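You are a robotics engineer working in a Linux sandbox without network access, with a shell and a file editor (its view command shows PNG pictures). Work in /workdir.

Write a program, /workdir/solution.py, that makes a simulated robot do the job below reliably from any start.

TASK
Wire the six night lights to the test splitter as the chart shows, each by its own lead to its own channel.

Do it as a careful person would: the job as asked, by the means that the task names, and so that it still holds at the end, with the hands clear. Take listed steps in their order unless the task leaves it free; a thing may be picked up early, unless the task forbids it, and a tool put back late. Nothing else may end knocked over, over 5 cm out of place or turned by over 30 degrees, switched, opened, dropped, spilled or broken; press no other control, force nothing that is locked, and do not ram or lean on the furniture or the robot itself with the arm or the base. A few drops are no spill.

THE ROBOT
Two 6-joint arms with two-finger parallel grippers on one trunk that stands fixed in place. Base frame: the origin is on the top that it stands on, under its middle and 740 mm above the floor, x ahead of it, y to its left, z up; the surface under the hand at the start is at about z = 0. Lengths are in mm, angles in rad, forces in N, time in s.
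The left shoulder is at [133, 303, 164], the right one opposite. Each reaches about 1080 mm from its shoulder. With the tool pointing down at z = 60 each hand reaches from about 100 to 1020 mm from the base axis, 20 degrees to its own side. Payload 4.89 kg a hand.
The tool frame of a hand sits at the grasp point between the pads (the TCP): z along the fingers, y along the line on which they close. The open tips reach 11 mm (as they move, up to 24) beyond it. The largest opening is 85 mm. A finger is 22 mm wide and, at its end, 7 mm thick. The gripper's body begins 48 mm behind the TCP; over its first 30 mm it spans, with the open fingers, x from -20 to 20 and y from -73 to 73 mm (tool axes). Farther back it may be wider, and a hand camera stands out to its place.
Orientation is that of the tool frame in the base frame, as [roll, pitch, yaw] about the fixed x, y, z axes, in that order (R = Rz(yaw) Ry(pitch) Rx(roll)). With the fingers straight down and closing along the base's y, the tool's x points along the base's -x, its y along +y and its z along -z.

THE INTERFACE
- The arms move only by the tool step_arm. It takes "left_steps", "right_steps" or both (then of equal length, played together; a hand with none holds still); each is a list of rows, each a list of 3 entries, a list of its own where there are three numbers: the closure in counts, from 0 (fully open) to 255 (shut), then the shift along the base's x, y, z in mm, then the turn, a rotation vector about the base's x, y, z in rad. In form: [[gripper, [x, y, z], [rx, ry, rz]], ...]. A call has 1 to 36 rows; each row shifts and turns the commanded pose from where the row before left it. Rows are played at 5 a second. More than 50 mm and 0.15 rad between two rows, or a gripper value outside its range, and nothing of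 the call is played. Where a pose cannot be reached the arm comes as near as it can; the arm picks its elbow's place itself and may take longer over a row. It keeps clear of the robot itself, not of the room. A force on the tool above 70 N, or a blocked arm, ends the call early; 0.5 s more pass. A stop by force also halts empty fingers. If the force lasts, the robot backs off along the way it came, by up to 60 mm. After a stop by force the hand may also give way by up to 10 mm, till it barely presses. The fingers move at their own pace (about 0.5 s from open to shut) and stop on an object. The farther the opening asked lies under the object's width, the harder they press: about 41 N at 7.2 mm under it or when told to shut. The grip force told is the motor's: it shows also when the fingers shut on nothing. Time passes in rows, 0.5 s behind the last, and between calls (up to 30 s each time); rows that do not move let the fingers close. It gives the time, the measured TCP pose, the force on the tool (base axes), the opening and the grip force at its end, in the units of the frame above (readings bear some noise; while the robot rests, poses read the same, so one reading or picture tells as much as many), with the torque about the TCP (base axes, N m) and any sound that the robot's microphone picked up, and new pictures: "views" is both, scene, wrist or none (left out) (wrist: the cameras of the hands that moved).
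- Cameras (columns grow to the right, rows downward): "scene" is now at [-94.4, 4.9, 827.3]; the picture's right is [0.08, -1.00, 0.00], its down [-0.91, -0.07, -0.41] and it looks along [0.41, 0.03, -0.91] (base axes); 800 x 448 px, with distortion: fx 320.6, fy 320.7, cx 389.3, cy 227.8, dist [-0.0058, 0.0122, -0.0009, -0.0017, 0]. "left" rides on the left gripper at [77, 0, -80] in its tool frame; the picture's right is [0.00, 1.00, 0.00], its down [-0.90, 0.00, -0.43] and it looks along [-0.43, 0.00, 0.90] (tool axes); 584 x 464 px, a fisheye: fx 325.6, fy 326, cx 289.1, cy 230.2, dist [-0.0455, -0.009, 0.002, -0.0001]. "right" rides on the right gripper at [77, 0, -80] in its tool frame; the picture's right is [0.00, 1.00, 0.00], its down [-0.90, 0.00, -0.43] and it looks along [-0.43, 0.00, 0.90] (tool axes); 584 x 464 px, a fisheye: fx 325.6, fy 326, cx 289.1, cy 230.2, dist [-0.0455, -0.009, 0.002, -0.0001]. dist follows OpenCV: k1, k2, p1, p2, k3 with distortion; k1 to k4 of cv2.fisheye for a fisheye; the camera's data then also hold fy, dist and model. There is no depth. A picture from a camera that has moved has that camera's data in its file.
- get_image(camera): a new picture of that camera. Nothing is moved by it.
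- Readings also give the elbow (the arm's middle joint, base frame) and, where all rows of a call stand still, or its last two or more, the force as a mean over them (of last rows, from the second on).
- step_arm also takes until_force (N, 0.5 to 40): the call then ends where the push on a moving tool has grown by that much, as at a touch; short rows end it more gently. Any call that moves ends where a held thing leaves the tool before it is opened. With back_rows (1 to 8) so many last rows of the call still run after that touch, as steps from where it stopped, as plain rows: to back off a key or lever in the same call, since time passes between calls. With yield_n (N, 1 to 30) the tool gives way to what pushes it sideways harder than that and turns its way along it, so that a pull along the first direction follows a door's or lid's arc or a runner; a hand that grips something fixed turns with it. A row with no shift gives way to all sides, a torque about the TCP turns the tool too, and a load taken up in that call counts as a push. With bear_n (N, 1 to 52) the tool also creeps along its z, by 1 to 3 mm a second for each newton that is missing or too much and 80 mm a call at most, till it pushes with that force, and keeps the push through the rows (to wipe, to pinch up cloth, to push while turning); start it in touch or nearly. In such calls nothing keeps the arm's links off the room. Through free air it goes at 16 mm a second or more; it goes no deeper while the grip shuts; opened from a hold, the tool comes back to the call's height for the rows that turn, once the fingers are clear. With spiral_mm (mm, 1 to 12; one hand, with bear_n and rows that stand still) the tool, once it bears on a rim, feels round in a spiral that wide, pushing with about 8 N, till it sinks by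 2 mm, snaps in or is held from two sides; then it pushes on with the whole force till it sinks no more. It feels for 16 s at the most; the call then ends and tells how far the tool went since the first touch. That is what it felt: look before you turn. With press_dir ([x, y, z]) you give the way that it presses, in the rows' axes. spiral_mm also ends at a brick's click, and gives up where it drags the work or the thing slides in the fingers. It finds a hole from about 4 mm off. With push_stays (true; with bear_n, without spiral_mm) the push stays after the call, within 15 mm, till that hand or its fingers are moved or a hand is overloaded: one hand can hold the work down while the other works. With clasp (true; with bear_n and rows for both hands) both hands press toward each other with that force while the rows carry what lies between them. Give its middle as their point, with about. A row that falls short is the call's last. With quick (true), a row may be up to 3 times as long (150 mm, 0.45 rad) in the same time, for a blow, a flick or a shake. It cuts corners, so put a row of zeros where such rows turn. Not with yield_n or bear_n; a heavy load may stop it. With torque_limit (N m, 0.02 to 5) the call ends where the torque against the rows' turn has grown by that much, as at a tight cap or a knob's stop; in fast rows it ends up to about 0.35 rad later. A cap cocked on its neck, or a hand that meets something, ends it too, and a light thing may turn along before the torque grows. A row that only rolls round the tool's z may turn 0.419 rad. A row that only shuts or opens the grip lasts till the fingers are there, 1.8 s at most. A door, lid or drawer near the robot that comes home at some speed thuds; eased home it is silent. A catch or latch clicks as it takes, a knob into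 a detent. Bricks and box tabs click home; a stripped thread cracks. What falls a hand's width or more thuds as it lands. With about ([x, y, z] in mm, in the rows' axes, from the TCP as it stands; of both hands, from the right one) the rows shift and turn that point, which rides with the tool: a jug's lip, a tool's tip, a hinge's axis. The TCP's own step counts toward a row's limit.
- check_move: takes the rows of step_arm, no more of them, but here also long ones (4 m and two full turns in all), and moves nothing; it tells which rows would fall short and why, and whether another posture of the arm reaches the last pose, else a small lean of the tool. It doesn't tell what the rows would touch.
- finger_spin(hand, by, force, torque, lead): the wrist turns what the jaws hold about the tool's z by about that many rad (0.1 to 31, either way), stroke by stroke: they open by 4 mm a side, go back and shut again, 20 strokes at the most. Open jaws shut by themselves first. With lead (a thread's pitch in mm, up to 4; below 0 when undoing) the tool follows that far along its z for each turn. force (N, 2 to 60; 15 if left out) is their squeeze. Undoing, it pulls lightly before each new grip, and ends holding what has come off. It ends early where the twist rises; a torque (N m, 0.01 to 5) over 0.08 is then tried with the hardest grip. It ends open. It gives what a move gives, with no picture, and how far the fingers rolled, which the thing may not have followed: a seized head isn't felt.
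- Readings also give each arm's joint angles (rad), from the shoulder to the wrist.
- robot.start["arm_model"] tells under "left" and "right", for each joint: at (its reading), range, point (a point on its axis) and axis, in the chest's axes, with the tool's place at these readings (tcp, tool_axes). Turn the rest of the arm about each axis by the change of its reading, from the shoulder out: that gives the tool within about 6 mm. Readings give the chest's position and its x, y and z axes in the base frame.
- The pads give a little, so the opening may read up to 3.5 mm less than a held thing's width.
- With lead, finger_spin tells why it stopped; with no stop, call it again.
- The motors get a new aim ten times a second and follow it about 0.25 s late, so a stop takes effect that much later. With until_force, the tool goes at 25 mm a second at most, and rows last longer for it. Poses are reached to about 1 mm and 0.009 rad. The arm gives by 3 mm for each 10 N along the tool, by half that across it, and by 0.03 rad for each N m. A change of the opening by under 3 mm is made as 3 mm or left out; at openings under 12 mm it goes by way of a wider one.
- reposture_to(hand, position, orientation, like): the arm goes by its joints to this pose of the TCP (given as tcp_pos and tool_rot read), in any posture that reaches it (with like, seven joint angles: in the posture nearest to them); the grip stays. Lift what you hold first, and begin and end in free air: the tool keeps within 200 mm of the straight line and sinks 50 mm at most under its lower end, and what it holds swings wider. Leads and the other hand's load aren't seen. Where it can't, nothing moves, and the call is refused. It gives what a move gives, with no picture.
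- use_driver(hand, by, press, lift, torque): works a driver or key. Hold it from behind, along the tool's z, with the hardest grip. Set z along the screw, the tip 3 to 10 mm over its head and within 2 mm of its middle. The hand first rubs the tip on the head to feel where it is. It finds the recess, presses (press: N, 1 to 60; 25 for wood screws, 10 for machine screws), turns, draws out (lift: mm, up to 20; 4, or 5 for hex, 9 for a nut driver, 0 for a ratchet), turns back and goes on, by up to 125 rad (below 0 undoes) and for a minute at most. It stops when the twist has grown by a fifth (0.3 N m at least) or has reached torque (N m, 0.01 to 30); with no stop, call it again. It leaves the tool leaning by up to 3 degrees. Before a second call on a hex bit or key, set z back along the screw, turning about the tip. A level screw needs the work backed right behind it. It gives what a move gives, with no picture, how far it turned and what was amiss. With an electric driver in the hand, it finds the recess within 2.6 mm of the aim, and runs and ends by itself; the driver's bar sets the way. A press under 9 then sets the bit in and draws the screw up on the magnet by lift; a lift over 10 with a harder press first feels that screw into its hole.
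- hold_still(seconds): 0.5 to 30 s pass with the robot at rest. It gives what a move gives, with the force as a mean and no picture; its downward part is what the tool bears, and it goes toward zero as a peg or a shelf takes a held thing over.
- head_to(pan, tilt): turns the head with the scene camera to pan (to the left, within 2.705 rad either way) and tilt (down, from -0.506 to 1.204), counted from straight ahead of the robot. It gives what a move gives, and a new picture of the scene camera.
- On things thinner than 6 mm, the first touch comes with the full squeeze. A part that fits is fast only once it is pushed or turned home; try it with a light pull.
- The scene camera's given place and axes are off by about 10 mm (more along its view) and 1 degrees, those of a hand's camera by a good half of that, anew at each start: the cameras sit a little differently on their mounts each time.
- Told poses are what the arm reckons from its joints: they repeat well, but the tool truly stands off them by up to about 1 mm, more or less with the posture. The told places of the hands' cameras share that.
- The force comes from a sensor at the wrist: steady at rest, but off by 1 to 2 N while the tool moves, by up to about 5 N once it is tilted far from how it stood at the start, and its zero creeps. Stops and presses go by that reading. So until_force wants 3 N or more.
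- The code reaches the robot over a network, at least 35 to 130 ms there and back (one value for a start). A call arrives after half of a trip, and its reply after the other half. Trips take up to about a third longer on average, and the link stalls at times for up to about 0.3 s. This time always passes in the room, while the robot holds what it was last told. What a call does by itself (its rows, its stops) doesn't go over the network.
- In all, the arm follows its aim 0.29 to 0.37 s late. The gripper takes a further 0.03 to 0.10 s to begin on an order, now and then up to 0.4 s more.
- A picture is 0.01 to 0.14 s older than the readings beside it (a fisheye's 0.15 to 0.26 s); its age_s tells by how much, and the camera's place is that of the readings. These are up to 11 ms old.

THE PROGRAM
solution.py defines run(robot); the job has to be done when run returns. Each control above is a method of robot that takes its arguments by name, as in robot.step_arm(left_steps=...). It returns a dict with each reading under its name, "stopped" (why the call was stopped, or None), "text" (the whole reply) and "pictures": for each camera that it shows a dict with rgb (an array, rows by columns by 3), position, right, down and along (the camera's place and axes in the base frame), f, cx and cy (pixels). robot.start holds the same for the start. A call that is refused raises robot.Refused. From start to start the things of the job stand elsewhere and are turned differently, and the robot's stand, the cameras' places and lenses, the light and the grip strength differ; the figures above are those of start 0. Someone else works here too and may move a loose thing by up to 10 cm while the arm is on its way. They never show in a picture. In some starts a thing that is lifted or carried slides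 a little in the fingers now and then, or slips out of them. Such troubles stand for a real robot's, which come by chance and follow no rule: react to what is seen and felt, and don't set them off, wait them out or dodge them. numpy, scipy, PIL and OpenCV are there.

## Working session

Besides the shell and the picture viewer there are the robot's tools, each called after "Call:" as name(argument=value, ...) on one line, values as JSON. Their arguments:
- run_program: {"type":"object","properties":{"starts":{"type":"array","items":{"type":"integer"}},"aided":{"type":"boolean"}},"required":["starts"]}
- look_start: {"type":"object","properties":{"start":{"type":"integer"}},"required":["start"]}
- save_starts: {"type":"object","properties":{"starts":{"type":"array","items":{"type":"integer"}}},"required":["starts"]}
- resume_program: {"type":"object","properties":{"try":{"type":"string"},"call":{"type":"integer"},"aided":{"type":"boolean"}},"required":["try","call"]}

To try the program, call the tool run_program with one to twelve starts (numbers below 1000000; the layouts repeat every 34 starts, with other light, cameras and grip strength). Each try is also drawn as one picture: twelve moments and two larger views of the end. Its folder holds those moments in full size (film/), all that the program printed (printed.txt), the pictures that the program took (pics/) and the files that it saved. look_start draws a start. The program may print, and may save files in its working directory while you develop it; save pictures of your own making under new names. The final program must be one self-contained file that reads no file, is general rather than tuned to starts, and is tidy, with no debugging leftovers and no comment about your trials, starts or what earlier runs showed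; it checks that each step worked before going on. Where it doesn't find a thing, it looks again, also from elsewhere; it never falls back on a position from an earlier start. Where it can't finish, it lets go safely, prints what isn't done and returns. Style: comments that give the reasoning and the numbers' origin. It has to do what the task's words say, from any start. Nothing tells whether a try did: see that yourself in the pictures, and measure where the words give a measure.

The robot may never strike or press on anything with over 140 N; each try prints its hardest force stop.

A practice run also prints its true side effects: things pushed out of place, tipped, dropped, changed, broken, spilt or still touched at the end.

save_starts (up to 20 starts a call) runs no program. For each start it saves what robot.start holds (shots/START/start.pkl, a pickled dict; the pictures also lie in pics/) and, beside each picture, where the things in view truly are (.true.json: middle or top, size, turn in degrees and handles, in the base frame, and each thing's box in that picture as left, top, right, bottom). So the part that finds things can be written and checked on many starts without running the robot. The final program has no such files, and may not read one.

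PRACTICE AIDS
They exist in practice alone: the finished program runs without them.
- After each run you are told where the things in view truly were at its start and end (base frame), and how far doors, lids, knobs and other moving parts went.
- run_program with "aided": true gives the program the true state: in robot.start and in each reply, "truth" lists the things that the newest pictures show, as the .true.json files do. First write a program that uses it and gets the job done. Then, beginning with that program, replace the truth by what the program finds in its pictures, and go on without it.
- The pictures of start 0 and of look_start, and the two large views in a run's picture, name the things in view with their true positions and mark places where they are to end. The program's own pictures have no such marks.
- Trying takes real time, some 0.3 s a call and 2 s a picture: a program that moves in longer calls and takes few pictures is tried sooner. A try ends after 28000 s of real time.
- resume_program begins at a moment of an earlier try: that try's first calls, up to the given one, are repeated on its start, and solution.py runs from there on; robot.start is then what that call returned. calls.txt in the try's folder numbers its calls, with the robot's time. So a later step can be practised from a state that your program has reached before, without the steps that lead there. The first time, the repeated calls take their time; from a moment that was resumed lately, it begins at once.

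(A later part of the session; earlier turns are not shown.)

Call:
run_program(starts=[102,104,105,107,108,110,112,117,118,120,121,134], aided=true)

```text
start 102: the program ran to its end; ended at 1700 s after 1204 calls; force stops 0; side effects: nl lead green a is still touched; picture: runs/024_start102/film.png
truly, at the start (base frame, mm): black lead middle [301.0, 2.0, 2.0]; black flat plug middle [300.0, 119.0, 6.0], turned 171.0 degrees; black round plug middle [339.0, 113.0, 6.0], turned 171.0 degrees; red lead middle [84.0, 177.0, 2.0]; red flat plug middle [71.0, 293.0, 6.0], turned 176.0 degrees; red round plug middle [111.0, 291.0, 6.0], turned 176.0 degrees; blue lead middle [298.0, -212.0, 2.0]; blue flat plug middle [302.0, -95.0, 6.0], turned 169.0 degrees; blue round plug middle [341.0, -103.0, 6.0], turned 168.0 degrees; yellow lead middle [191.0, -189.0, 2.0]; yellow flat plug middle [161.0, -76.0, 6.0], turned -175.0 degrees; yellow round plug middle [201.0, -72.0, 6.0], turned -175.0 degrees; white lead middle [219.0, 77.0, 2.0]; white flat plug middle [193.0, 191.0, 6.0], turned -177.0 degrees; white round plug middle [233.0, 193.0, 6.0], turned -177.0 degrees; green lead middle [324.0, 220.0, 2.0]
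truly, at the end (base frame, mm): black lead middle [321.0, 272.0, 14.0]; black flat plug middle [381.0, 126.0, 33.0], turned 91.0 degrees; black round plug middle [381.0, 418.0, 33.0], turned 90.0 degrees; red lead middle [84.0, 177.0, 2.0]; red flat plug middle [71.0, 293.0, 6.0], turned 176.0 degrees; red round plug middle [111.0, 291.0, 6.0], turned 176.0 degrees; blue lead middle [227.0, 218.0, 13.0]; blue flat plug middle [381.0, 157.0, 32.0], turned 90.0 degrees; blue round plug middle [197.0, 377.0, 6.0], turned -6.0 degrees; yellow lead middle [191.0, -189.0, 2.0]; yellow flat plug middle [161.0, -76.0, 6.0], turned -175.0 degrees; yellow round plug middle [201.0, -72.0, 6.0], turned -175.0 degrees; white lead middle [219.0, 77.0, 2.0]; white flat plug middle [193.0, 191.0, 6.0], turned -177.0 degrees; white round plug middle [233.0, 193.0, 6.0], turned -177.0 degrees; green lead middle [197.0, 64.0, 19.0]
1700s CAP

start 104: the program ran to its end; ended at 902 s after 351 calls; force stops 0; side effects: none; picture: runs/024_start104/film.png
truly, at the start (base frame, mm): black lead middle [406.0, 329.0, 2.0]; black flat plug middle [362.0, 437.0, 6.0], turned -168.0 degrees; black round plug middle [401.0, 446.0, 6.0], turned -168.0 degrees; red lead middle [221.0, 566.0, 2.0]; red flat plug middle [200.0, 681.0, 6.0], turned -179.0 degrees; red round plug middle [240.0, 681.0, 6.0], turned -179.0 degrees; blue lead middle [285.0, 77.0, 4.0]; blue flat plug middle [329.0, 185.0, 6.0], turned 149.0 degrees; blue round plug middle [363.0, 164.0, 6.0], turned 148.0 degrees; yellow lead middle [231.0, 131.0, 2.0]; yellow flat plug middle [154.0, 220.0, 6.0], turned -149.0 degrees; yellow round plug middle [189.0, 240.0, 6.0], turned -149.0 degrees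; white lead middle [307.0, 336.0, 2.0]; white flat plug middle [227.0, 421.0, 6.0], turned -147.0 degrees; white round plug middle [260.0, 443.0, 6.0], turned -147.0 degrees; green lead middle [327.0, 467.0, 3.0]
truly, at the end (base frame, mm): black lead middle [355.0, 522.0, 17.0]; black flat plug middle [431.0, 377.0, 33.0], turned 89.0 degrees; black round plug middle [430.0, 668.0, 33.0], turned -90.0 degrees; red lead middle [334.0, 468.0, 35.0]; red flat plug middle [431.0, 346.0, 33.0], turned 89.0 degrees; red round plug middle [431.0, 575.0, 33.0], turned -90.0 degrees; blue lead middle [336.0, 468.0, 23.0]; blue flat plug middle [431.0, 407.0, 33.0], turned 90.0 degrees; blue round plug middle [431.0, 482.0, 33.0], turned -90.0 degrees; yellow lead middle [320.0, 233.0, 13.0]; yellow flat plug middle [430.0, 283.0, 33.0], turned 91.0 degrees; yellow round plug middle [431.0, 178.0, 33.0], turned 90.0 degrees; white lead middle [325.0, 168.0, 14.0]; white flat plug middle [431.0, 252.0, 33.0], turned 93.0 degrees; white round plug middle [431.0, 85.0, 33.0], turned 90.0 degrees; green lead middle [377.0, 155.0, 17.0]
127s Trying again: the green flat plug didn't go in.
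601s Trying again: a finger came down on something.
617s Trying again: a finger came down on something.
902s All six lights are wired.

start 105: the program ran to its end; ended at 814 s after 320 calls; force stops 0; side effects: none; picture: runs/024_start105/film.png
truly, at the start (base frame, mm): black lead middle [334.0, 1.0, 2.0]; black flat plug middle [321.0, 105.0, 6.0], turned 167.0 degrees; black round plug middle [359.0, 96.0, 6.0], turned 167.0 degrees; red lead middle [223.0, 258.0, 2.0]; red flat plug middle [186.0, 369.0, 6.0], turned -171.0 degrees; red round plug middle [225.0, 376.0, 6.0], turned -171.0 degrees; blue lead middle [411.0, -173.0, 2.0]; blue flat plug middle [361.0, -70.0, 6.0], turned -157.0 degrees; blue round plug middle [398.0, -55.0, 6.0], turned -157.0 degrees; yellow lead middle [256.0, -170.0, 2.0]; yellow flat plug middle [244.0, -54.0, 6.0], turned 176.0 degrees; yellow round plug middle [284.0, -56.0, 6.0], turned 176.0 degrees; white lead middle [282.0, 91.0, 2.0]; white flat plug middle [290.0, 202.0, 6.0], turned 178.0 degrees; white round plug middle [330.0, 200.0, 6.0], turned 178.0 degrees; green lead middle [399.0, 277.0, 2.0]
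truly, at the end (base frame, mm): black lead middle [353.0, 321.0, 15.0]; black flat plug middle [431.0, 177.0, 33.0], turned -91.0 degrees; black round plug middle [431.0, 468.0, 33.0], turned -89.0 degrees; red lead middle [361.0, 246.0, 23.0]; red flat plug middle [430.0, 145.0, 32.0], turned -87.0 degrees; red round plug middle [431.0, 375.0, 33.0], turned 90.0 degrees; blue lead middle [347.0, 262.0, 31.0]; blue flat plug middle [430.0, 209.0, 33.0], turned 86.0 degrees; blue round plug middle [431.0, 282.0, 33.0], turned 91.0 degrees; yellow lead middle [320.0, 26.0, 13.0]; yellow flat plug middle [431.0, 83.0, 33.0], turned 92.0 degrees; yellow round plug middle [431.0, -22.0, 33.0], turned 90.0 degrees; white lead middle [354.0, -55.0, 25.0]; white flat plug middle [431.0, 52.0, 33.0], turned 91.0 degrees; white round plug middle [431.0, -115.0, 33.0], turned 90.0 degrees; green lead middle [363.0, -48.0, 38.0]
813s All six lights are wired.

start 107: the program ran to its end; ended at 1186 s after 530 calls; force stops 0; side effects: none; picture: runs/024_start107/film.png
truly, at the start (base frame, mm): black lead middle [386.0, 291.0, 2.0]; black flat plug middle [329.0, 393.0, 6.0], turned -160.0 degrees; black round plug middle [366.0, 406.0, 6.0], turned -160.0 degrees; red lead middle [254.0, 548.0, 2.0]; red flat plug middle [189.0, 645.0, 6.0], turned -156.0 degrees; red round plug middle [225.0, 661.0, 6.0], turned -156.0 degrees; blue lead middle [334.0, -6.0, 2.0]; blue flat plug middle [325.0, 110.0, 6.0], turned 166.0 degrees; blue round plug middle [364.0, 101.0, 6.0], turned 166.0 degrees; yellow lead middle [254.0, 45.0, 2.0]; yellow flat plug middle [247.0, 162.0, 6.0], turned 174.0 degrees; yellow round plug middle [287.0, 157.0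, 6.0], turned 174.0 degrees; white lead middle [316.0, 278.0, 2.0]; white flat plug middle [234.0, 361.0, 6.0], turned -145.0 degrees; white round plug middle [267.0, 384.0, 6.0], turned -145.0 degrees; green lead middle [414.0, 541.0, 2.0]
truly, at the end (base frame, mm): black lead middle [363.0, 534.0, 11.0]; black flat plug middle [431.0, 377.0, 33.0], turned 89.0 degrees; black round plug middle [431.0, 668.0, 33.0], turned -89.0 degrees; red lead middle [337.0, 456.0, 14.0]; red flat plug middle [431.0, 345.0, 33.0], turned -89.0 degrees; red round plug middle [431.0, 575.0, 33.0], turned 91.0 degrees; blue lead middle [331.0, 481.0, 25.0]; blue flat plug middle [431.0, 408.0, 32.0], turned 88.0 degrees; blue round plug middle [431.0, 482.0, 33.0], turned -90.0 degrees; yellow lead middle [320.0, 221.0, 12.0]; yellow flat plug middle [430.0, 282.0, 33.0], turned 95.0 degrees; yellow round plug middle [431.0, 178.0, 33.0], turned 90.0 degrees; white lead middle [325.0, 172.0, 14.0]; white flat plug middle [431.0, 252.0, 33.0], turned 91.0 degrees; white round plug middle [431.0, 85.0, 33.0], turned 90.0 degrees; green lead middle [363.0, 153.0, 24.0]
49s Trying again: no hold on the black lead was confirmed.
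73s Trying again: no hold on the black lead was confirmed.
98s Trying again: no hold on the black lead was confirmed.
1186s All six lights are wired.

start 108: the program ran to its end; ended at 705 s after 280 calls; force stops 0; side effects: none; picture: runs/024_start108/film.png
truly, at the start (base frame, mm): black lead middle [336.0, 26.0, 2.0]; black flat plug middle [335.0, 96.0, 6.0], turned 151.0 degrees; black round plug middle [370.0, 77.0, 6.0], turned 151.0 degrees; red lead middle [246.0, 298.0, 3.0]; red flat plug middle [162.0, 356.0, 6.0], turned -172.0 degrees; red round plug middle [201.0, 362.0, 6.0], turned -172.0 degrees; blue lead middle [346.0, -131.0, 2.0]; blue flat plug middle [314.0, -19.0, 6.0], turned -174.0 degrees; blue round plug middle [353.0, -14.0, 6.0], turned -174.0 degrees; yellow lead middle [270.0, -133.0, 2.0]; yellow flat plug middle [199.0, -40.0, 6.0], turned -152.0 degrees; yellow round plug middle [234.0, -21.0, 6.0], turned -152.0 degrees; white lead middle [205.0, 123.0, 2.0]; white flat plug middle [212.0, 239.0, 6.0], turned 167.0 degrees; white round plug middle [251.0, 230.0, 6.0], turned 166.0 degrees; green lead middle [368.0, 356.0, 2.0]
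truly, at the end (base frame, mm): black lead middle [379.0, 330.0, 29.0]; black flat plug middle [431.0, 178.0, 33.0], turned 87.0 degrees; black round plug middle [431.0, 468.0, 33.0], turned 90.0 degrees; red lead middle [399.0, 239.0, 31.0]; red flat plug middle [431.0, 146.0, 33.0], turned 90.0 degrees; red round plug middle [431.0, 375.0, 33.0], turned 90.0 degrees; blue lead middle [320.0, 249.0, 20.0]; blue flat plug middle [431.0, 207.0, 32.0], turned 90.0 degrees; blue round plug middle [431.0, 282.0, 33.0], turned -90.0 degrees; yellow lead middle [320.0, 34.0, 14.0]; yellow flat plug middle [431.0, 84.0, 33.0], turned 90.0 degrees; yellow round plug middle [431.0, -22.0, 33.0], turned 90.0 degrees; white lead middle [352.0, -40.0, 14.0]; white flat plug middle [431.0, 52.0, 33.0], turned 91.0 degrees; white round plug middle [431.0, -115.0, 33.0], turned 90.0 degrees; green lead middle [368.0, -47.0, 15.0]
704s All six lights are wired.

start 110: the program ran to its end; ended at 855 s after 336 calls; force stops 0; side effects: none; picture: runs/024_start110/film.png
truly, at the start (base frame, mm): black lead middle [297.0, 117.0, 3.0]; black flat plug middle [337.0, 225.0, 6.0], turned 150.0 degrees; black round plug middle [373.0, 207.0, 6.0], turned 151.0 degrees; red lead middle [164.0, 253.0, 2.0]; red flat plug middle [214.0, 359.0, 6.0], turned 145.0 degrees; red round plug middle [247.0, 336.0, 6.0], turned 145.0 degrees; blue lead middle [336.0, -210.0, 2.0]; blue flat plug middle [340.0, -120.0, 6.0], turned -163.0 degrees; blue round plug middle [378.0, -108.0, 6.0], turned -163.0 degrees; yellow lead middle [210.0, -43.0, 2.0]; yellow flat plug middle [153.0, 60.0, 6.0], turned -161.0 degrees; yellow round plug middle [191.0, 73.0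, 6.0], turned -161.0 degrees; white lead middle [270.0, 67.0, 5.0]; white flat plug middle [240.0, 180.0, 6.0], turned -175.0 degrees; white round plug middle [283.0, 183.0, 6.0], turned -176.0 degrees; green lead middle [319.0, 281.0, 2.0]
truly, at the end (base frame, mm): black lead middle [378.0, 335.0, 15.0]; black flat plug middle [430.0, 178.0, 32.0], turned 87.0 degrees; black round plug middle [431.0, 468.0, 33.0], turned 90.0 degrees; red lead middle [341.0, 257.0, 45.0]; red flat plug middle [431.0, 146.0, 33.0], turned -90.0 degrees; red round plug middle [431.0, 375.0, 33.0], turned 90.0 degrees; blue lead middle [337.0, 214.0, 32.0]; blue flat plug middle [431.0, 207.0, 33.0], turned 91.0 degrees; blue round plug middle [431.0, 282.0, 33.0], turned -90.0 degrees; yellow lead middle [319.0, 34.0, 15.0]; yellow flat plug middle [431.0, 84.0, 33.0], turned 90.0 degrees; yellow round plug middle [430.0, -22.0, 33.0], turned 90.0 degrees; white lead middle [340.0, -24.0, 22.0]; white flat plug middle [431.0, 52.0, 33.0], turned -89.0 degrees; white round plug middle [431.0, -115.0, 33.0], turned -91.0 degrees; green lead middle [369.0, -45.0, 15.0]
855s All six lights are wired.

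start 112: the program ran to its end; ended at 766 s after 291 calls; force stops 0; side effects: none; picture: runs/024_start112/film.png
truly, at the start (base frame, mm): black lead middle [310.0, 43.0, 4.0]; black flat plug middle [312.0, 168.0, 6.0], turned 171.0 degrees; black round plug middle [350.0, 142.0, 6.0], turned 179.0 degrees; red lead middle [308.0, 340.0, 2.0]; red flat plug middle [226.0, 422.0, 6.0], turned -144.0 degrees; red round plug middle [258.0, 446.0, 6.0], turned -145.0 degrees; blue lead middle [417.0, -176.0, 2.0]; blue flat plug middle [370.0, -78.0, 6.0], turned -149.0 degrees; blue round plug middle [405.0, -57.0, 6.0], turned -149.0 degrees; yellow lead middle [216.0, -118.0, 2.0]; yellow flat plug middle [184.0, -5.0, 6.0], turned -174.0 degrees; yellow round plug middle [224.0, -1.0, 6.0], turned -174.0 degrees; white lead middle [291.0, 81.0, 3.0]; white flat plug middle [215.0, 169.0, 6.0], turned -152.0 degrees; white round plug middle [248.0, 191.0, 6.0], turned -150.0 degrees; green lead middle [392.0, 285.0, 2.0]
truly, at the end (base frame, mm): black lead middle [365.0, 325.0, 15.0]; black flat plug middle [431.0, 177.0, 33.0], turned 88.0 degrees; red lead middle [355.0, 276.0, 13.0]; red flat plug middle [431.0, 146.0, 33.0], turned 88.0 degrees; red round plug middle [431.0, 375.0, 33.0], turned 90.0 degrees; blue lead middle [366.0, 278.0, 16.0]; blue flat plug middle [431.0, 208.0, 33.0], turned 89.0 degrees; blue round plug middle [431.0, 282.0, 33.0], turned 90.0 degrees; yellow lead middle [320.0, 26.0, 13.0]; yellow flat plug middle [431.0, 84.0, 33.0], turned 90.0 degrees; yellow round plug middle [431.0, -22.0, 33.0], turned 90.0 degrees; white lead middle [325.0, -29.0, 16.0]; white flat plug middle [431.0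, 53.0, 33.0], turned 90.0 degrees; white round plug middle [431.0, -115.0, 33.0], turned 90.0 degrees; green lead middle [367.0, -47.0, 15.0]; green flat plug middle [431.0, 114.0, 33.0], turned 92.0 degrees
766s All six lights are wired.

start 117: the program ran to its end; ended at 794 s after 331 calls; force stops 0; side effects: none; picture: runs/024_start117/film.png
truly, at the start (base frame, mm): black lead middle [316.0, 353.0, 2.0]; black flat plug middle [317.0, 470.0, 6.0], turned 170.0 degrees; black round plug middle [356.0, 463.0, 6.0], turned 170.0 degrees; red lead middle [186.0, 548.0, 3.0]; red flat plug middle [119.0, 642.0, 6.0], turned -155.0 degrees; red round plug middle [154.0, 662.0, 6.0], turned -154.0 degrees; blue lead middle [320.0, 62.0, 2.0]; blue flat plug middle [315.0, 175.0, 6.0], turned 177.0 degrees; blue round plug middle [352.0, 177.0, 6.0], turned 171.0 degrees; yellow lead middle [235.0, 78.0, 2.0]; yellow flat plug middle [194.0, 190.0, 6.0], turned -164.0 degrees; yellow round plug middle [234.0, 191.0, 6.0], turned -164.0 degrees; white lead middle [225.0, 327.0, 2.0]; white flat plug middle [184.0, 437.0, 6.0], turned -169.0 degrees; white round plug middle [225.0, 443.0, 6.0], turned -170.0 degrees; green lead middle [263.0, 541.0, 3.0]
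truly, at the end (base frame, mm): black lead middle [306.0, 572.0, 18.0]; black flat plug middle [381.0, 427.0, 33.0], turned 88.0 degrees; black round plug middle [381.0, 718.0, 33.0], turned -90.0 degrees; red lead middle [284.0, 520.0, 33.0]; red flat plug middle [381.0, 396.0, 33.0], turned 89.0 degrees; red round plug middle [381.0, 625.0, 33.0], turned -89.0 degrees; blue lead middle [287.0, 520.0, 25.0]; blue flat plug middle [381.0, 457.0, 33.0], turned 90.0 degrees; blue round plug middle [381.0, 532.0, 33.0], turned -90.0 degrees; yellow lead middle [270.0, 274.0, 14.0]; yellow flat plug middle [381.0, 334.0, 33.0], turned 88.0 degrees; yellow round plug middle [381.0, 228.0, 33.0], turned 90.0 degrees; white lead middle [328.0, 234.0, 27.0]; white flat plug middle [381.0, 303.0, 33.0], turned -90.0 degrees; white round plug middle [381.0, 135.0, 33.0], turned 91.0 degrees; green lead middle [316.0, 203.0, 15.0]
794s All six lights are wired.

start 118: the program ran to its end; ended at 788 s after 293 calls; force stops 0; side effects: none; picture: runs/024_start118/film.png
truly, at the start (base frame, mm): black lead middle [261.0, -9.0, 2.0]; black flat plug middle [280.0, 106.0, 6.0], turned 161.0 degrees; black round plug middle [318.0, 93.0, 6.0], turned 161.0 degrees; red lead middle [241.0, 204.0, 2.0]; red flat plug middle [192.0, 311.0, 6.0], turned -165.0 degrees; red round plug middle [231.0, 321.0, 6.0], turned -165.0 degrees; blue lead middle [292.0, -259.0, 2.0]; blue flat plug middle [310.0, -167.0, 6.0], turned -174.0 degrees; blue round plug middle [350.0, -162.0, 6.0], turned -174.0 degrees; yellow lead middle [214.0, -184.0, 2.0]; yellow flat plug middle [162.0, -79.0, 6.0], turned -163.0 degrees; yellow round plug middle [200.0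, -68.0, 6.0], turned -163.0 degrees; white lead middle [156.0, 21.0, 2.0]; white flat plug middle [158.0, 138.0, 6.0], turned 169.0 degrees; white round plug middle [198.0, 130.0, 6.0], turned 169.0 degrees; green lead middle [360.0, 280.0, 2.0]
truly, at the end (base frame, mm): black lead middle [326.0, 280.0, 11.0]; black flat plug middle [380.0, 128.0, 32.0], turned 87.0 degrees; black round plug middle [380.0, 418.0, 33.0], turned 90.0 degrees; red lead middle [286.0, 216.0, 22.0]; red flat plug middle [381.0, 96.0, 33.0], turned 90.0 degrees; red round plug middle [381.0, 325.0, 33.0], turned -90.0 degrees; blue lead middle [319.0, 257.0, 19.0]; blue flat plug middle [381.0, 158.0, 33.0], turned 89.0 degrees; blue round plug middle [381.0, 232.0, 33.0], turned 90.0 degrees; yellow lead middle [270.0, -16.0, 12.0]; yellow flat plug middle [381.0, 34.0, 33.0], turned 89.0 degrees; yellow round plug middle [381.0, -72.0, 33.0], turned 90.0 degrees; white lead middle [275.0, -79.0, 16.0]; white flat plug middle [381.0, 3.0, 33.0], turned 91.0 degrees; white round plug middle [381.0, -165.0, 33.0], turned 90.0 degrees; green lead middle [318.0, -97.0, 15.0]
788s All six lights are wired.

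start 120: the program ran to its end; ended at 1083 s after 430 calls; force stops 0; side effects: none; picture: runs/024_start120/film.png
truly, at the start (base frame, mm): black lead middle [372.0, 401.0, 2.0]; black flat plug middle [329.0, 509.0, 6.0], turned -168.0 degrees; black round plug middle [369.0, 517.0, 6.0], turned -168.0 degrees; red lead middle [182.0, 587.0, 2.0]; red flat plug middle [164.0, 702.0, 6.0], turned 179.0 degrees; red round plug middle [204.0, 702.0, 6.0], turned 179.0 degrees; blue lead middle [413.0, 146.0, 2.0]; blue flat plug middle [363.0, 246.0, 6.0], turned -153.0 degrees; blue round plug middle [399.0, 264.0, 6.0], turned -153.0 degrees; yellow lead middle [240.0, 118.0, 2.0]; yellow flat plug middle [221.0, 233.0, 6.0], turned 179.0 degrees; yellow round plug middle [261.0, 233.0, 6.0], turned 179.0 degrees; white lead middle [231.0, 367.0, 2.0]; white flat plug middle [222.0, 483.0, 6.0], turned 175.0 degrees; white round plug middle [261.0, 480.0, 6.0], turned 175.0 degrees; green lead middle [334.0, 662.0, 2.0]
truly, at the end (base frame, mm): black lead middle [353.0, 624.0, 28.0]; black flat plug middle [431.0, 476.0, 33.0], turned 90.0 degrees; red lead middle [337.0, 562.0, 20.0]; red flat plug middle [431.0, 445.0, 33.0], turned 91.0 degrees; red round plug middle [431.0, 675.0, 33.0], turned -89.0 degrees; blue lead middle [321.0, 549.0, 19.0]; blue flat plug middle [431.0, 508.0, 33.0], turned 88.0 degrees; blue round plug middle [431.0, 582.0, 33.0], turned -91.0 degrees; yellow lead middle [364.0, 305.0, 22.0]; yellow flat plug middle [430.0, 385.0, 33.0], turned 86.0 degrees; yellow round plug middle [431.0, 278.0, 33.0], turned 90.0 degrees; white lead middle [368.0, 238.0, 16.0]; white flat plug middle [431.0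, 352.0, 33.0], turned -89.0 degrees; white round plug middle [431.0, 185.0, 33.0], turned -91.0 degrees; green lead middle [365.0, 254.0, 17.0]; green flat plug middle [431.0, 414.0, 33.0], turned 92.0 degrees
54s Trying again: no hold on the black lead was confirmed.
79s Trying again: no hold on the black lead was confirmed.
214s Trying again: the black flat plug didn't go in.
1083s All six lights are wired.

start 121: the program ran to its end; ended at 847 s after 331 calls; force stops 0; side effects: none; picture: runs/024_start121/film.png
truly, at the start (base frame, mm): black lead middle [401.0, 276.0, 3.0]; black flat plug middle [342.0, 362.0, 6.0], turned -154.0 degrees; black round plug middle [378.0, 380.0, 6.0], turned -154.0 degrees; red lead middle [239.0, 527.0, 4.0]; red flat plug middle [177.0, 628.0, 6.0], turned -166.0 degrees; red round plug middle [215.0, 638.0, 6.0], turned -166.0 degrees; blue lead middle [415.0, 89.0, 2.0]; blue flat plug middle [365.0, 186.0, 6.0], turned -147.0 degrees; blue round plug middle [398.0, 208.0, 6.0], turned -147.0 degrees; yellow lead middle [232.0, 37.0, 2.0]; yellow flat plug middle [251.0, 152.0, 6.0], turned 161.0 degrees; yellow round plug middle [289.0, 140.0, 6.0], turned 161.0 degrees; white lead middle [307.0, 326.0, 2.0]; white flat plug middle [253.0, 429.0, 6.0], turned -162.0 degrees; white round plug middle [291.0, 442.0, 6.0], turned -162.0 degrees; green lead middle [310.0, 542.0, 2.0]
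truly, at the end (base frame, mm): black lead middle [358.0, 513.0, 18.0]; black flat plug middle [431.0, 377.0, 33.0], turned -92.0 degrees; black round plug middle [431.0, 668.0, 33.0], turned 91.0 degrees; red lead middle [333.0, 465.0, 23.0]; red flat plug middle [431.0, 346.0, 33.0], turned -91.0 degrees; red round plug middle [431.0, 575.0, 33.0], turned -90.0 degrees; blue lead middle [323.0, 431.0, 21.0]; blue flat plug middle [431.0, 407.0, 33.0], turned 90.0 degrees; blue round plug middle [431.0, 482.0, 33.0], turned -90.0 degrees; yellow lead middle [320.0, 228.0, 13.0]; yellow flat plug middle [431.0, 284.0, 33.0], turned 90.0 degrees; yellow round plug middle [431.0, 178.0, 33.0], turned 90.0 degrees; white lead middle [325.0, 170.0, 15.0]; white flat plug middle [431.0, 252.0, 33.0], turned 91.0 degrees; white round plug middle [431.0, 85.0, 33.0], turned 90.0 degrees; green lead middle [367.0, 153.0, 15.0]
847s All six lights are wired.

start 134: the program ran to its end; ended at 1711 s after 637 calls; force stops 0; side effects: nl lead white a is still touched; picture: runs/024_start134/film.png
truly, at the start (base frame, mm): black lead middle [306.0, 399.0, 2.0]; black flat plug middle [320.0, 517.0, 6.0], turned 155.0 degrees; black round plug middle [356.0, 500.0, 6.0], turned 155.0 degrees; red lead middle [158.0, 572.0, 2.0]; red flat plug middle [118.0, 682.0, 6.0], turned -170.0 degrees; red round plug middle [157.0, 689.0, 6.0], turned -170.0 degrees; blue lead middle [412.0, 172.0, 2.0]; blue flat plug middle [361.0, 274.0, 6.0], turned -155.0 degrees; blue round plug middle [397.0, 291.0, 6.0], turned -155.0 degrees; yellow lead middle [160.0, 191.0, 2.0]; yellow flat plug middle [166.0, 307.0, 6.0], turned 167.0 degrees; yellow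 round plug middle [205.0, 299.0, 6.0], turned 167.0 degrees; white lead middle [251.0, 295.0, 2.0]; white flat plug middle [224.0, 408.0, 6.0], turned -176.0 degrees; white round plug middle [264.0, 411.0, 6.0], turned -176.0 degrees; green lead middle [387.0, 616.0, 2.0]
truly, at the end (base frame, mm): black lead middle [359.0, 611.0, 20.0]; black flat plug middle [431.0, 476.0, 33.0], turned 90.0 degrees; black round plug middle [431.0, 768.0, 33.0], turned -89.0 degrees; red lead middle [262.0, 678.0, 22.0]; red flat plug middle [102.0, 632.0, 7.0], turned 128.0 degrees; red round plug middle [431.0, 675.0, 33.0], turned 90.0 degrees; blue lead middle [322.0, 533.0, 26.0]; blue flat plug middle [431.0, 508.0, 33.0], turned 89.0 degrees; blue round plug middle [431.0, 582.0, 33.0], turned -90.0 degrees; yellow lead middle [320.0, 334.0, 15.0]; yellow flat plug middle [430.0, 385.0, 33.0], turned 86.0 degrees; yellow round plug middle [431.0, 278.0, 33.0], turned 90.0 degrees; white lead middle [285.0, 98.0, 293.0]; white flat plug middle [336.0, 81.0, 461.0], turned 90.0 degrees; white round plug middle [289.0, 106.0, 87.0], turned -82.0 degrees; green lead middle [306.0, 316.0, 5.0]
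337s Trying again: a finger came down on something.
1712s CAP
```

```bash
cd /workdir; python3 tools/sum.py 024_start102 | cut -c1-230 | head -24; echo; python3 tools/sum.py 024_start134 | cut -c1-250
```

```text
#18 45s L3 <left black flat ->1 at [299.4 114.4  25.5] yaw 81 tilt 0 c 0.0 land [247. 435.] tc5.0> w16.8 inhand[-4.4  0.3 20.4] tilt90 |12:3.3 |19:7.8*
#46 110s L2 <left green flat ->3 at [280.4 318.1  26.9] yaw 104 tilt 12 c 1.0 land [ 74. -70.] tc8.4> w16.8 |12:5.3 |19:9.4*
#70 190s L2 <left black flat ->1 at [376.9 125.9  52.5] yaw -0 tilt 0 c 14.0 land [-15. 193.] tc9.2> w16.8 inhand[-2.5 -0.2 19.5] tilt90
    192s #71 191.7s move<pull_out l [357.4 126.   52.5] F[0.6 0.1 0. ] w16.8 HEARD pop |12:5.6 |19:10.5*
#98 280s L4 <right black round ->6 at [  6.2 190.5  25.5] yaw -174 tilt 0 c 0.0> w11.5 inhand[-2.1 -0.2 19.7] tilt90 |12:3.5 |19:4.8 |27:9.0*
#121 346s L2 <left blue flat ->0 at [301.2 -99.7  25.5] yaw 79 tilt 0 c 0.0 land [244. 389.] tc6.0> w16.8 inhand[-4.2  0.1 19.5] tilt90 |12:3.8 |19:5.0 |27:8.9*
#158 431s L2 <left green flat ->3 at [376.2  63.9  52.5] yaw -0 tilt 0 c 14.0> w17.2
    433s #159 433.1s move<pull_out l [356.   63.3  52.1] F[ 0.4  0.4 -0.3] w17.2 HEARD pop |12:5.4 |19:8.6*
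#194 474s L2 <left green flat ->3 at [376.6  63.9  52.5] yaw -0 tilt 0 c 14.0> w17.2
    476s #195 476.1s move<pull_out l [356.6  63.8  52.4] F[ 0.1  0.6 -0.6] w17.2 HEARD pop |12:4.8 |19:9.0*
#230 519s L2 <left green flat ->3 at [376.5  63.9  52.5] yaw -0 tilt 0 c 14.0> w17.2
    521s #231 521.1s move<pull_out l [357.   63.2  53.1] F[ 0.5  0.  -0.4] w17.2 HEARD pop |12:5.8 |19:8.9*
#266 562s L2 <left green flat ->3 at [376.5  63.9  52.5] yaw -0 tilt 0 c 14.0> w17.2
    564s #267 564.2s move<pull_out l [356.6  63.9  52.1] F[ 0.6  0.7 -0.4] w17.2 HEARD pop |12:4.7 |19:8.7*
#302 607s L2 <left green flat ->3 at [376.6  63.9  52.5] yaw -0 tilt 0 c 14.0> w17.2
    608s #303 608.5s move<pull_out l [356.6  63.1  52.5] F[ 0.6  0.1 -0.2] w16.8 HEARD pop |12:5.1 |19:9.3*
#338 652s L2 <left green flat ->3 at [376.5  64.   52.5] yaw -0 tilt 0 c 14.0> w17.2
    653s #339 653.3s move<pull_out l [356.8  64.4  53. ] F[ 0.7 -0.2 -0.2] w17.2 HEARD pop |12:5.4 |19:8.9*
#374 695s L2 <left green flat ->3 at [376.6  63.9  52.5] yaw -0 tilt 0 c 14.0> w17.2
    696s #375 696.4s move<pull_out l [356.2  64.7  52. ] F[ 1.   0.1 -0.4] w17.2 HEARD pop |12:4.2 |19:8.7*
#410 738s L2 <left green flat ->3 at [376.8  63.9  52.5] yaw -0 tilt 0 c 14.0> w17.2
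    740s #411 739.8s move<pull_out l [357.1  63.2  52.4] F[ 0.5 -0.1 -0.5] w17.2 HEARD pop |12:5.2 |19:8.9*
#446 781s L2 <left green flat ->3 at [376.9  63.9  52.5] yaw -0 tilt 0 c 14.0> w17.2
    782s #447 782.5s move<pull_out l [356.7  63.7  51.9] F[ 0.4 -0.7 -0.5] w17.2 HEARD pop |12:4.8 |19:8.7*

#17 44s L3 <left black flat ->1 at [318.4 512.6  25.5] yaw 65 tilt 0 c 0.0 land [293. 748.] tc2.0> w16.7 inhand[-4.8  0.4 19.7] tilt90 |12:3.7 |19:7.5*
#39 108s L3 <left green cord-round ->None at [365.9 701.4  22.7] yaw 94 tilt 0 c 33.6> w6.8
#58 167s L2 <right yellow flat ->4 at [165.  300.6  26.9] yaw 77 tilt 12 c 1.0 land [226.  73.] tc11.9> w16.7 inhand[-2.  -0.  21.9] tilt90 |12:3.9 |19:5.4 |27:9.3*
#81 229s L2 <right white flat ->5 at [225.  396.1  27.1] yaw 95 tilt 24 c 2.1 land [156. 125.] tc8.5> w16.7 inhand[-2.   0.1 24.8] tilt90 |12:3.2 |19:5.3 |27:7.9*
#103 296s L2 <left black round ->6 at [265.7 720.   25.5] yaw 96 tilt 0 c 0.0> w11.6 inhand[-3.5  0.2 20.1] tilt90 |12:4.5 |19:6.9 |27:9.8*
    337s PRINT Trying again: a finger came down on something.
#136 353s L5 <left blue flat ->0 at [363.2 269.9  25.5] yaw 115 tilt 0 c 0.0 land [293. 739.] tc2.4> w16.7 inhand[-4.9  0.2 20.4] tilt90 |12:2.6 |19:4.0 |27:8.4*
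#169 440s L8 <left blue round ->8 at [260.  734.9  25.5] yaw 63 tilt 0 c 0.0> w11.6 inhand[-4.2 -0.5 19.6] tilt90 |12:3.8 |19:6.6 |27:10.4*
#189 480s L2 <left yellow round ->9 at [228.3 115.6  25.5] yaw -102 tilt 0 c 0.0> w11.9 inhand[-3.1  0.3 19.9] tilt90 |12:9.6*
#205 513s L2 <left white flat ->5 at [428.  352.6  52.5] yaw 0 tilt 0 c 16.5 land [222.  75.] tc4.7> w17.3 inhand[-3.1  0.5 22.6] tilt90
    515s #206 514.7s move<pull_out l [408.  353.   55.5] F[ 0.5 -0.3  0. ] w16.7 HEARD pop |12:1.0 |19:7.7 |27:9.7*
#229 579s L4 <left white flat ->5 at [427.4 352.7  52.5] yaw 0 tilt 0 c 16.5 land [ 46. 162.] tc6.5> w17.3 inhand[-3.6 -0.4 22.5] tilt90
    581s #230 580.9s move<pull_out l [407.7 352.5  55.1] F[ 0.2  0.2 -0.1] w17.3 HEARD pop |12:3.8 |19:6.2 |27:8.4*
#259 658s L7 <left white flat ->5 at [427.4 352.7  52.5] yaw 0 tilt 0 c 16.5 land [235. 691.] tc7.4> w17.3 inhand[-3.7  0.4 23.5] tilt92
    660s #260 659.5s move<pull_out l [407.9 353.2  55.3] F[ 0.5  0.5 -0.2] w17.3 HEARD pop |12:4.3 |19:6.9 |27:9.0*
#281 725s L3 <left white flat ->5 at [427.5 352.7  52.5] yaw 0 tilt 0 c 16.5 land [292.  81.] tc9.2> w17.3 inhand[-3.   0.4 22.7] tilt91
    726s #282 726.3s move<pull_out l [408.2 353.2  55.5] F[0.4 0.2 0. ] w17.3 HEARD pop |12:-0.7 |19:5.7 |27:7.9*
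#305 790s L4 <left white flat ->5 at [427.5 352.7  52.5] yaw 0 tilt 0 c 16.5 land [187. 194.] tc9.1> w17.3 inhand[-2.8 -0.4 23.9] tilt92
    791s #306 791.4s move<pull_out l [408.2 353.2  55.4] F[ 0.5  0.2 -0.1] w17.3 HEARD pop |12:4.3 |19:6.6 |27:9.3*
#335 862s L7 <left white flat ->5 at [427.4 352.7  52.5] yaw 0 tilt 0 c 16.5 land [292.  81.] tc11.4> w17.3 inhand[-3.9 -0.5 23.4] tilt92
    864s #336 863.5s move<pull_out l [407.6 352.2  55.2] F[ 0.3  0.7 -0.2] w17.3 HEARD pop |12:4.4 |19:7.9*
#358 926s L4 <left white flat ->5 at [427.3 352.7  52.5] yaw -0 tilt 0 c 16.5 land [150. 250.] tc11.5> w17.3 inhand[-2.7  0.4 22.6] tilt91
    928s #359 927.5s move<pull_out l [407.3 352.6  55.2] F[ 0.4  0.2 -0.4] w17.3 HEARD pop |12:5.3 |19:8.6 |27:10.2*
#382 991s L4 <left white flat ->5 at [427.4 352.7  52.5] yaw 0 tilt 0 c 16.5 land [297. 661.] tc11.7> w17.3 inhand[-3.4 -0.5 22.5] tilt90
    992s #383 992.4s move<pull_out l [407.5 353.4  55.2] F[0.5 0.  0.1] w17.3 HEARD pop |12:3.9 |19:7.2 |27:8.9*
#404 1056s L3 <left white flat ->5 at [427.3 352.7  52.5] yaw -0 tilt 0 c 16.5 land [ 36. 213.] tc13.0> w17.3 inhand[-3.6 -0.5 23.5] tilt92
    1058s #405 1057.5s move<pull_out l [407.5 353.1  55.3] F[ 0.4  0.3 -0.4] w17.3 HEARD pop |12:3.7 |19:7.1 |27:9.0*
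#428 1126s L4 <left white flat ->5 at [427.6 352.7  52.5] yaw 0 tilt 0 c 16.5 land [236. 151.] tc13.9> w16.7 inhand[-3.1  0.6 20.4] tilt91
    1128s #429 1128.2s move<pull_out l [408.4 352.7  52.8] F[ 0.6 -0.1 -0.2] w16.7 HEARD pop |12:4.2 |19:7.1 |27:8.9*
#452 1191s L4 <left white flat ->5 at [427.6 352.7  52.5] yaw 0 tilt 0 c 16.5 land [251. 712.] tc15.9> w17.3 inhand[-3.7  0.4 20.5] tilt91
    1193s #453 1192.7s move<pull_out l [408.  353.3  53.1] F[ 0.7  0.1 -0.6] w17.3 HEARD pop |12:5.0 |19:8.2*
#477 1262s L4 <left red round ->7 at [157.8 685.9  25.5] yaw 101 tilt 0 c 12.0 land [150. 778.] tc6.8> w11.9 inhand[-1.9 -0.3 19.8] tilt90 |12:4.3 |19:5.5 |27:9.9*
#508 1330s L8 <left red round ->7 at [427.3 675.2  52.5] yaw 0 tilt 0 c 14.0 land [ 35. 741.] tc7.8> w11.6 inhand[-4.4 -0.  19.5] tilt90
    1332s #509 1332.0s move<pull_out l [406.6 675.5  52.3] F[ 0.3  0.3 -0.4] w11.6 HEARD pop |12:3.1 |19:4.7 |27:8.9*
#540 1410s L8 <left red round ->7 at [427.4 675.2  52.5] yaw 0 tilt 0 c 14.0 land [129. 635.] tc10.5> w11.6 inhand[-3.  -0.2 19.2] tilt90
    1412s #541 1412.0s move<pull_out l [408.1 674.8  52.8] F[ 0.5  0.4 -0.3] w11.6 HEARD pop |12:3.2 |19:5.1 |27:9.7*
#560 1470s L2 <left white flat ->5 at [427.6 352.6  52.5] yaw 0 tilt 0 c 16.5 land [123.  67.] tc9.8> w16.7 inhand[-1.9 -0.6 19.3] tilt91
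    1472s #561 1471.6s move<pull_out l [408.4 352.7  52.2] F[ 0.6  0.4 -0.2] w16.7 HEARD pop |12:5.1 |19:9.2*
#589 1546s L7 <left white flat ->5 at [427.5 352.7  52.5] yaw 0 tilt 0 c 16.5 land [ 46. 162.] tc18.6> w17.3 inhand[-1.9  0.5 20.3] tilt91
    1548s #590 1547.7s move<pull_out l [409.  352.9  53.1] F[ 0.3  0.6 -0.2] w17.3 HEARD pop |12:5.7 |19:8.7 |27:10.6*
#613 1617s L4 <left white flat ->5 at [427.3 352.7  52.5] yaw 0 tilt 0 c 16.5 land [292. 624.] tc17.9> w17.3 inhand[-4.1 -0.4 19.3] tilt90
    1619s #614 1618.8s move<pull_out l [407.1 352.1  52.1] F[ 0.5  0.7 -0.4] w17.3 HEARD pop |12:3.4 |19:6.4 |27:8.3*
#635 1680s L3 <left white flat ->5 at [427.7 352.7  52.5] yaw 0 tilt 0 c 16.5 land [292.  81.] tc19.1> w17.3 inhand[-3.1 -0.4 20.1] tilt89
    1682s #636 1682.1s move<pull_out l [408.6 352.5  52.5] F[ 0.7  0.9 -0.3] w17.3 HEARD pop
    1712s PRINT CAP
```

```bash
cd /workdir; awk '/^#18 /,/^#165 /' runs/024_start102/log.txt | grep -E 'plan|next_lead|PRINT|find_plugs|check| PIC' | grep -v "find_plugs.*\(yellow\|red\|white\)" | cut -c1-200 | head -90
```

```text
#18 45.1s work_fingers<take l [299.6 114.6  26.4] F[0.3 0.1 0.7] w16.8 PIC inhand[-4.4  0.3 20.4] tilt90
#22 85.5s feel<sight_socket<plug_in l [357.3 126.4  53.4] F[ 0.6  0.4 -0.3] w16.8 uf8 tip[-11.66  -0.21   0.05] rot[ 0.1 -0.  -0.1] PIC inhand[-3.7  0.6 20.4] tilt90
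#29 96.3s move<look_from<scan<survey l [292.1 298.9 280.8] F[ 0.3 -0.3 -0.3] w85.3 PIC
   = find_plugs  -> [<blue flat [ 299. -100.] 79 s0.64 err[-5.2,1.9,0] z6> <blue round [ 338. -107.] 79 s0.74 err[-4.2,2.4,1] z6>]
   = find_plugs  -> [<black round [204. 391.] 91 s0.79 err[1.6,-1.4,-180] z6>]
   = find_plugs  -> [<green flat [277. 325.] 102 s0.85> <green round [315. 335.] 104 s0.82>]
   = next_lead  -> green
#31 check can_reach<find_way<plan<close_in (row 22: the arm would meet the other arm;
#32 check can_reach<find_way<plan<close_in (row 21: the arm would meet the other arm;
#33 check can_reach<find_way<plan<close_in (row 21: the arm would meet the other arm;
   = plan  -> <left green flat ->3 at [278.4 318.2  26.9] yaw 102 tilt 12 open 25.0 shift -2.5 cost 1.0 land [ 74. -70.] tc7.1>
#36 103.8s move<look_from<scan<close_in l [282.8 300.4 109.9] F[ 0.2 -0.1 -0.2] w85.3 PIC
   = find_plugs  -> [<green flat [279. 325.] 104 s0.83> <green round [317. 336.] 104 s0.86>]
#38 check can_reach<find_way<plan<close_in (row 16: the arm would meet the other arm;
#39 check can_reach<find_way<plan<close_in (row 15: the arm would meet the other arm;
#40 check can_reach<find_way<plan<close_in (row 15: the arm would meet the other arm;
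#41 check can_reach<find_way<plan<close_in (row 15: the arm would meet the other arm;
#42 check can_reach<find_way<plan<close_in (row 16: the arm would meet the other arm;
   = plan  -> <left green flat ->3 at [280.4 318.1  26.9] yaw 104 tilt 12 open 25.0 shift -2.5 cost 1.0 land [ 74. -70.] tc8.4>
#46 109.8s work_fingers<take l [280.4 318.1  26.9] F[ 0.4 -0.1  0.3] w16.8 PIC
#50 154.0s feel<sight_socket<plug_in l [352.2  63.8  53.2] F[ 0.1  0.9 -0.1] w17.2 uf8 tip[-11.55  -0.15  -0.58] rot[-0.2  0.1  0.2] PIC
#57 165.1s move<look_from<scan<survey l [ 292.5 -119.6  279.9] F[ 0.8  0.2 -1.1] w85.3 PIC
   = find_plugs  -> [<blue flat [299. -98.] 79 s0.82 err[-3.0,2.3,0] z6> <blue round [ 338. -105.] 78 s0.81 err[-2.1,2.3,-0] z6>]
   = find_plugs  -> [<black round [207. 390.] 81 s0.63 err[2.7,1.5,170] z6>]
   = find_plugs  -> [<green round [ 68. -56.] -122 s0.82>]
   = next_lead  -> black
#58 175.9s move<park<give_way_to<find_way<plan l [-135.   814.6  379.4] F[ 0.6  0.7 -0.6] w85.3
#59 177.4s move<park<give_way_to<find_way<plan l [-285.   707.8  379.7] F[ 0.4  0.4 -0.7] w85.3
#60 check can_reach<find_way<plan<close_in (row 27: the arm would meet the other arm;
#61 check can_reach<find_way<plan<close_in (row 27: the arm would meet the other arm;
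#62 check can_reach<find_way<plan<close_in (row 28: the arm would meet the robot's body;
#63 check can_reach<find_way<plan<close_in (row 27: the arm would meet the other arm;
   = plan  -> <left black flat ->1 at [376.9 125.9  52.5] yaw -0 tilt 0 open 22.0 shift -2.5 cost 14.0 land [-15. 193.] tc9.2>
#67 185.5s move<look_from<close_in l [376.8 126.3 110.1] F[ 0.5  0.3 -0.5] w85.3 PIC
#70 190.0s work_fingers<take l [377.5 126.2  52.5] F[0.2 0.1 0.3] w16.8 PIC inhand[-2.5 -0.2 19.5] tilt90
#75 232.6s feel<sight_socket<plug_in l [356.4 125.8  52.7] F[ 0.4  0.1 -0.4] w16.8 uf8 tip[-12.    -0.13   0.32] rot[-0.1 -0.4 -0.1] PIC inhand[-2.5  0.2 19.7] tilt90
#82 243.7s move<look_from<scan<survey l [292.  149.6 279.7] F[ 0.7 -0.4 -1.5] w85.3 PIC
   = find_plugs  -> [<blue flat [299. -99.] 79 s0.70 err[-4.2,2.2,0] z6> <blue round [ 338. -104.] 78 s0.79 err[-2.0,2.4,0] z6>]
   = find_plugs  -> []
   = find_plugs  -> [<green round [ 68. -56.] -122 s0.82>]
#84 248.5s move<look_from<scan<survey l [292.4 299.4 280.1] F[ 0.8 -0.4 -0.9] w85.3 PIC
   = find_plugs  -> [<blue flat [ 299. -100.] 79 s0.63 err[-5.2,1.8,-0] z6> <blue round [ 338. -106.] 79 s0.74 err[-3.7,2.4,1] z6>]
   = find_plugs  -> []
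   = find_plugs  -> [<green round [ 68. -56.] -121 s0.82>]
#86 253.7s move<look_from<scan<survey l [292.4   8.8 279.3] F[ 0.5 -0.5 -0.5] w85.3 PIC
   = find_plugs  -> [<blue flat [300. -98.] 79 s0.78 err[-3.7,1.5,-0] z6> <blue round [ 339. -104.] 78 s0.83 err[-1.7,1.5,0] z6>]
   = find_plugs  -> [<black round [  4. 189.] -175 s0.82 err[0.4,1.3,-1] z6>]
   = find_plugs  -> [<green round [ 69. -56.] -122 s0.82>]
   = next_lead  -> black
#87 264.4s move<park<give_way_to<find_way<plan l [-176.3  780.5  380.6] F[ 0.5  0.1 -0.7] w85.3
#88 265.7s move<park<give_way_to<find_way<plan l [-285.1  709.3  381.1] F[ 0.7  0.5 -0.5] w85.3
   = plan  -> <right black round ->6 at [  6.2 188.8  25.5] yaw -175 tilt 0 open 20.0 shift -2.5 cost 2.0>
#93 274.8s move<look_from<scan<close_in r [  6.9 189.9 109.8] F[0.5 0.6 0.2] w85.3 PIC
   = find_plugs  -> [<black round [  4. 190.] -174 s0.83 err[0.2,-0.2,0] z6>]
   = plan  -> <right black round ->6 at [  6.2 190.5  25.5] yaw -174 tilt 0 open 20.0 shift -2.5 cost 0.0>
#98 280.3s work_fingers<take r [  6.1 190.1  25.7] F[0.2 0.1 0.1] w11.5 PIC inhand[-2.1 -0.2 19.7] tilt90
#101 303.3s feel<sight_socket<plug_in r [356.  416.6  53.3] F[0.6 1.1 0.9] w11.5 uf8 tip[-11.77  -0.67   0.6 ] rot[ 0.4 -0.  -0.2] PIC inhand[-3.   0.3 20.3] tilt90
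#102 305.0s feel<sight_socket<plug_in r [343.9 416.9  52.7] F[0.9 0.9 0. ] w11.5 uf8 tip[-23.82  -0.51   0.08] rot[-0.  -0.2 -0.2] PIC inhand[-2.   0.1 19.7] tilt90
#110 320.1s move<look_from<scan<survey r [292.8 149.8 279.7] F[-0.2 -0.3 -0.2] w85.3 PIC
   = find_plugs  -> [<blue flat [301. -97.] 79 s0.73 err[-2.2,0.6,0] z6> <blue round [ 340. -103.] 78 s0.82 err[-0.3,0.9,0] z6>]
   = find_plugs  -> [<green round [ 70. -55.] -121 s0.85>]
   = next_lead  -> blue
#111 329.2s move<park<give_way_to<find_way<plan r [ 449.7 -644.5  380.4] F[0.3 0.9 0.7] w85.3
   = plan  -> <left blue flat ->0 at [300.5 -99.5  25.5] yaw 79 tilt 0 open 25.0 shift -2.5 cost 2.0 land [244. 389.] tc6.0>
#116 339.6s move<look_from<scan<close_in l [300.6 -99.6 109.8] F[ 0.1  0.1 -0.1] w85.3 PIC
   = find_plugs  -> [<blue flat [302. -97.] 79 s0.83 err[-2.3,-0.1,-0] z6> <blue round [ 341. -103.] 78 s0.86 err[0.0,-0.1,0] z6>]
   = plan  -> <left blue flat ->0 at [301.2 -99.7  25.5] yaw 79 tilt 0 open 25.0 shift -2.5 cost 0.0 land [244. 389.] tc6.0>
#121 345.5s work_fingers<take l [ 301.3 -100.1   25.5] F[0.5 0.  0.4] w16.8 PIC inhand[-4.2  0.1 19.5] tilt90
#125 392.4s feel<sight_socket<plug_in l [355.4 157.8  52.6] F[-0.3 -0.3  0. ] w16.8 uf8 tip[-11.96   0.66   0.1 ] rot[-0.3  0.  -0.3] PIC inhand[-4.6  0.3 19.6] tilt94
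#133 405.7s move<look_from<scan<survey l [293.6 299.2 279.9] F[ 0.6 -0.7 -1.4] w85.3 PIC
   = find_plugs  -> [<blue round [196. 376.] 83 s0.84 err[1.2,-0.8,179] z6>]
   = find_plugs  -> [<green round [ 68. -56.] -121 s0.81>]
   = next_lead  -> green
#134 check can_reach<find_way<plan<close_in (row 17: the arm would meet the robot's body;
#135 check can_reach<find_way<plan<close_in (row 17: the arm would meet the robot's body;
#136 415.8s move<park<give_way_to<find_way<plan l [-284.2  710.4  379.6] F[ 0.5  0.7 -0.5] w85.3
#137 check can_reach<find_way<plan<close_in (row 23: the arm would meet the robot's body;
#138 check can_reach<find_way<plan<close_in (row 25: the arm would meet the robot's body;
#139 check can_reach<find_way<plan<close_in (row 23: the arm would meet the robot's body;
#140 check can_reach<find_way<plan<close_in (row 23: the arm would meet the robot's body;
#141 check can_reach<find_way<plan<close_in (row 25: the arm would meet the robot's body;
#142 check can_reach<find_way<plan<close_in (row 25: the arm would meet the robot's body;
#143 check can_reach<find_way<plan<close_in (row 23: the arm would meet the robot's body;
#144 check can_reach<find_way<plan<close_in (row 23: the arm would meet the robot's body;
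#146 check can_reach<find_way<plan<close_in (row 21: the arm would meet the other arm;
#147 check can_reach<find_way<plan<close_in (row 21: the arm would meet the other arm;
#148 check can_reach<find_way<plan<close_in (row 21: the arm would meet the other arm;
#149 check can_reach<find_way<plan<close_in (row 21: the arm would meet the other arm;
#150 check can_reach<find_way<plan<close_in (row 21: the arm would meet the other arm;
#151 check can_reach<find_way<plan<close_in (row 21: the arm would meet the other arm;
```

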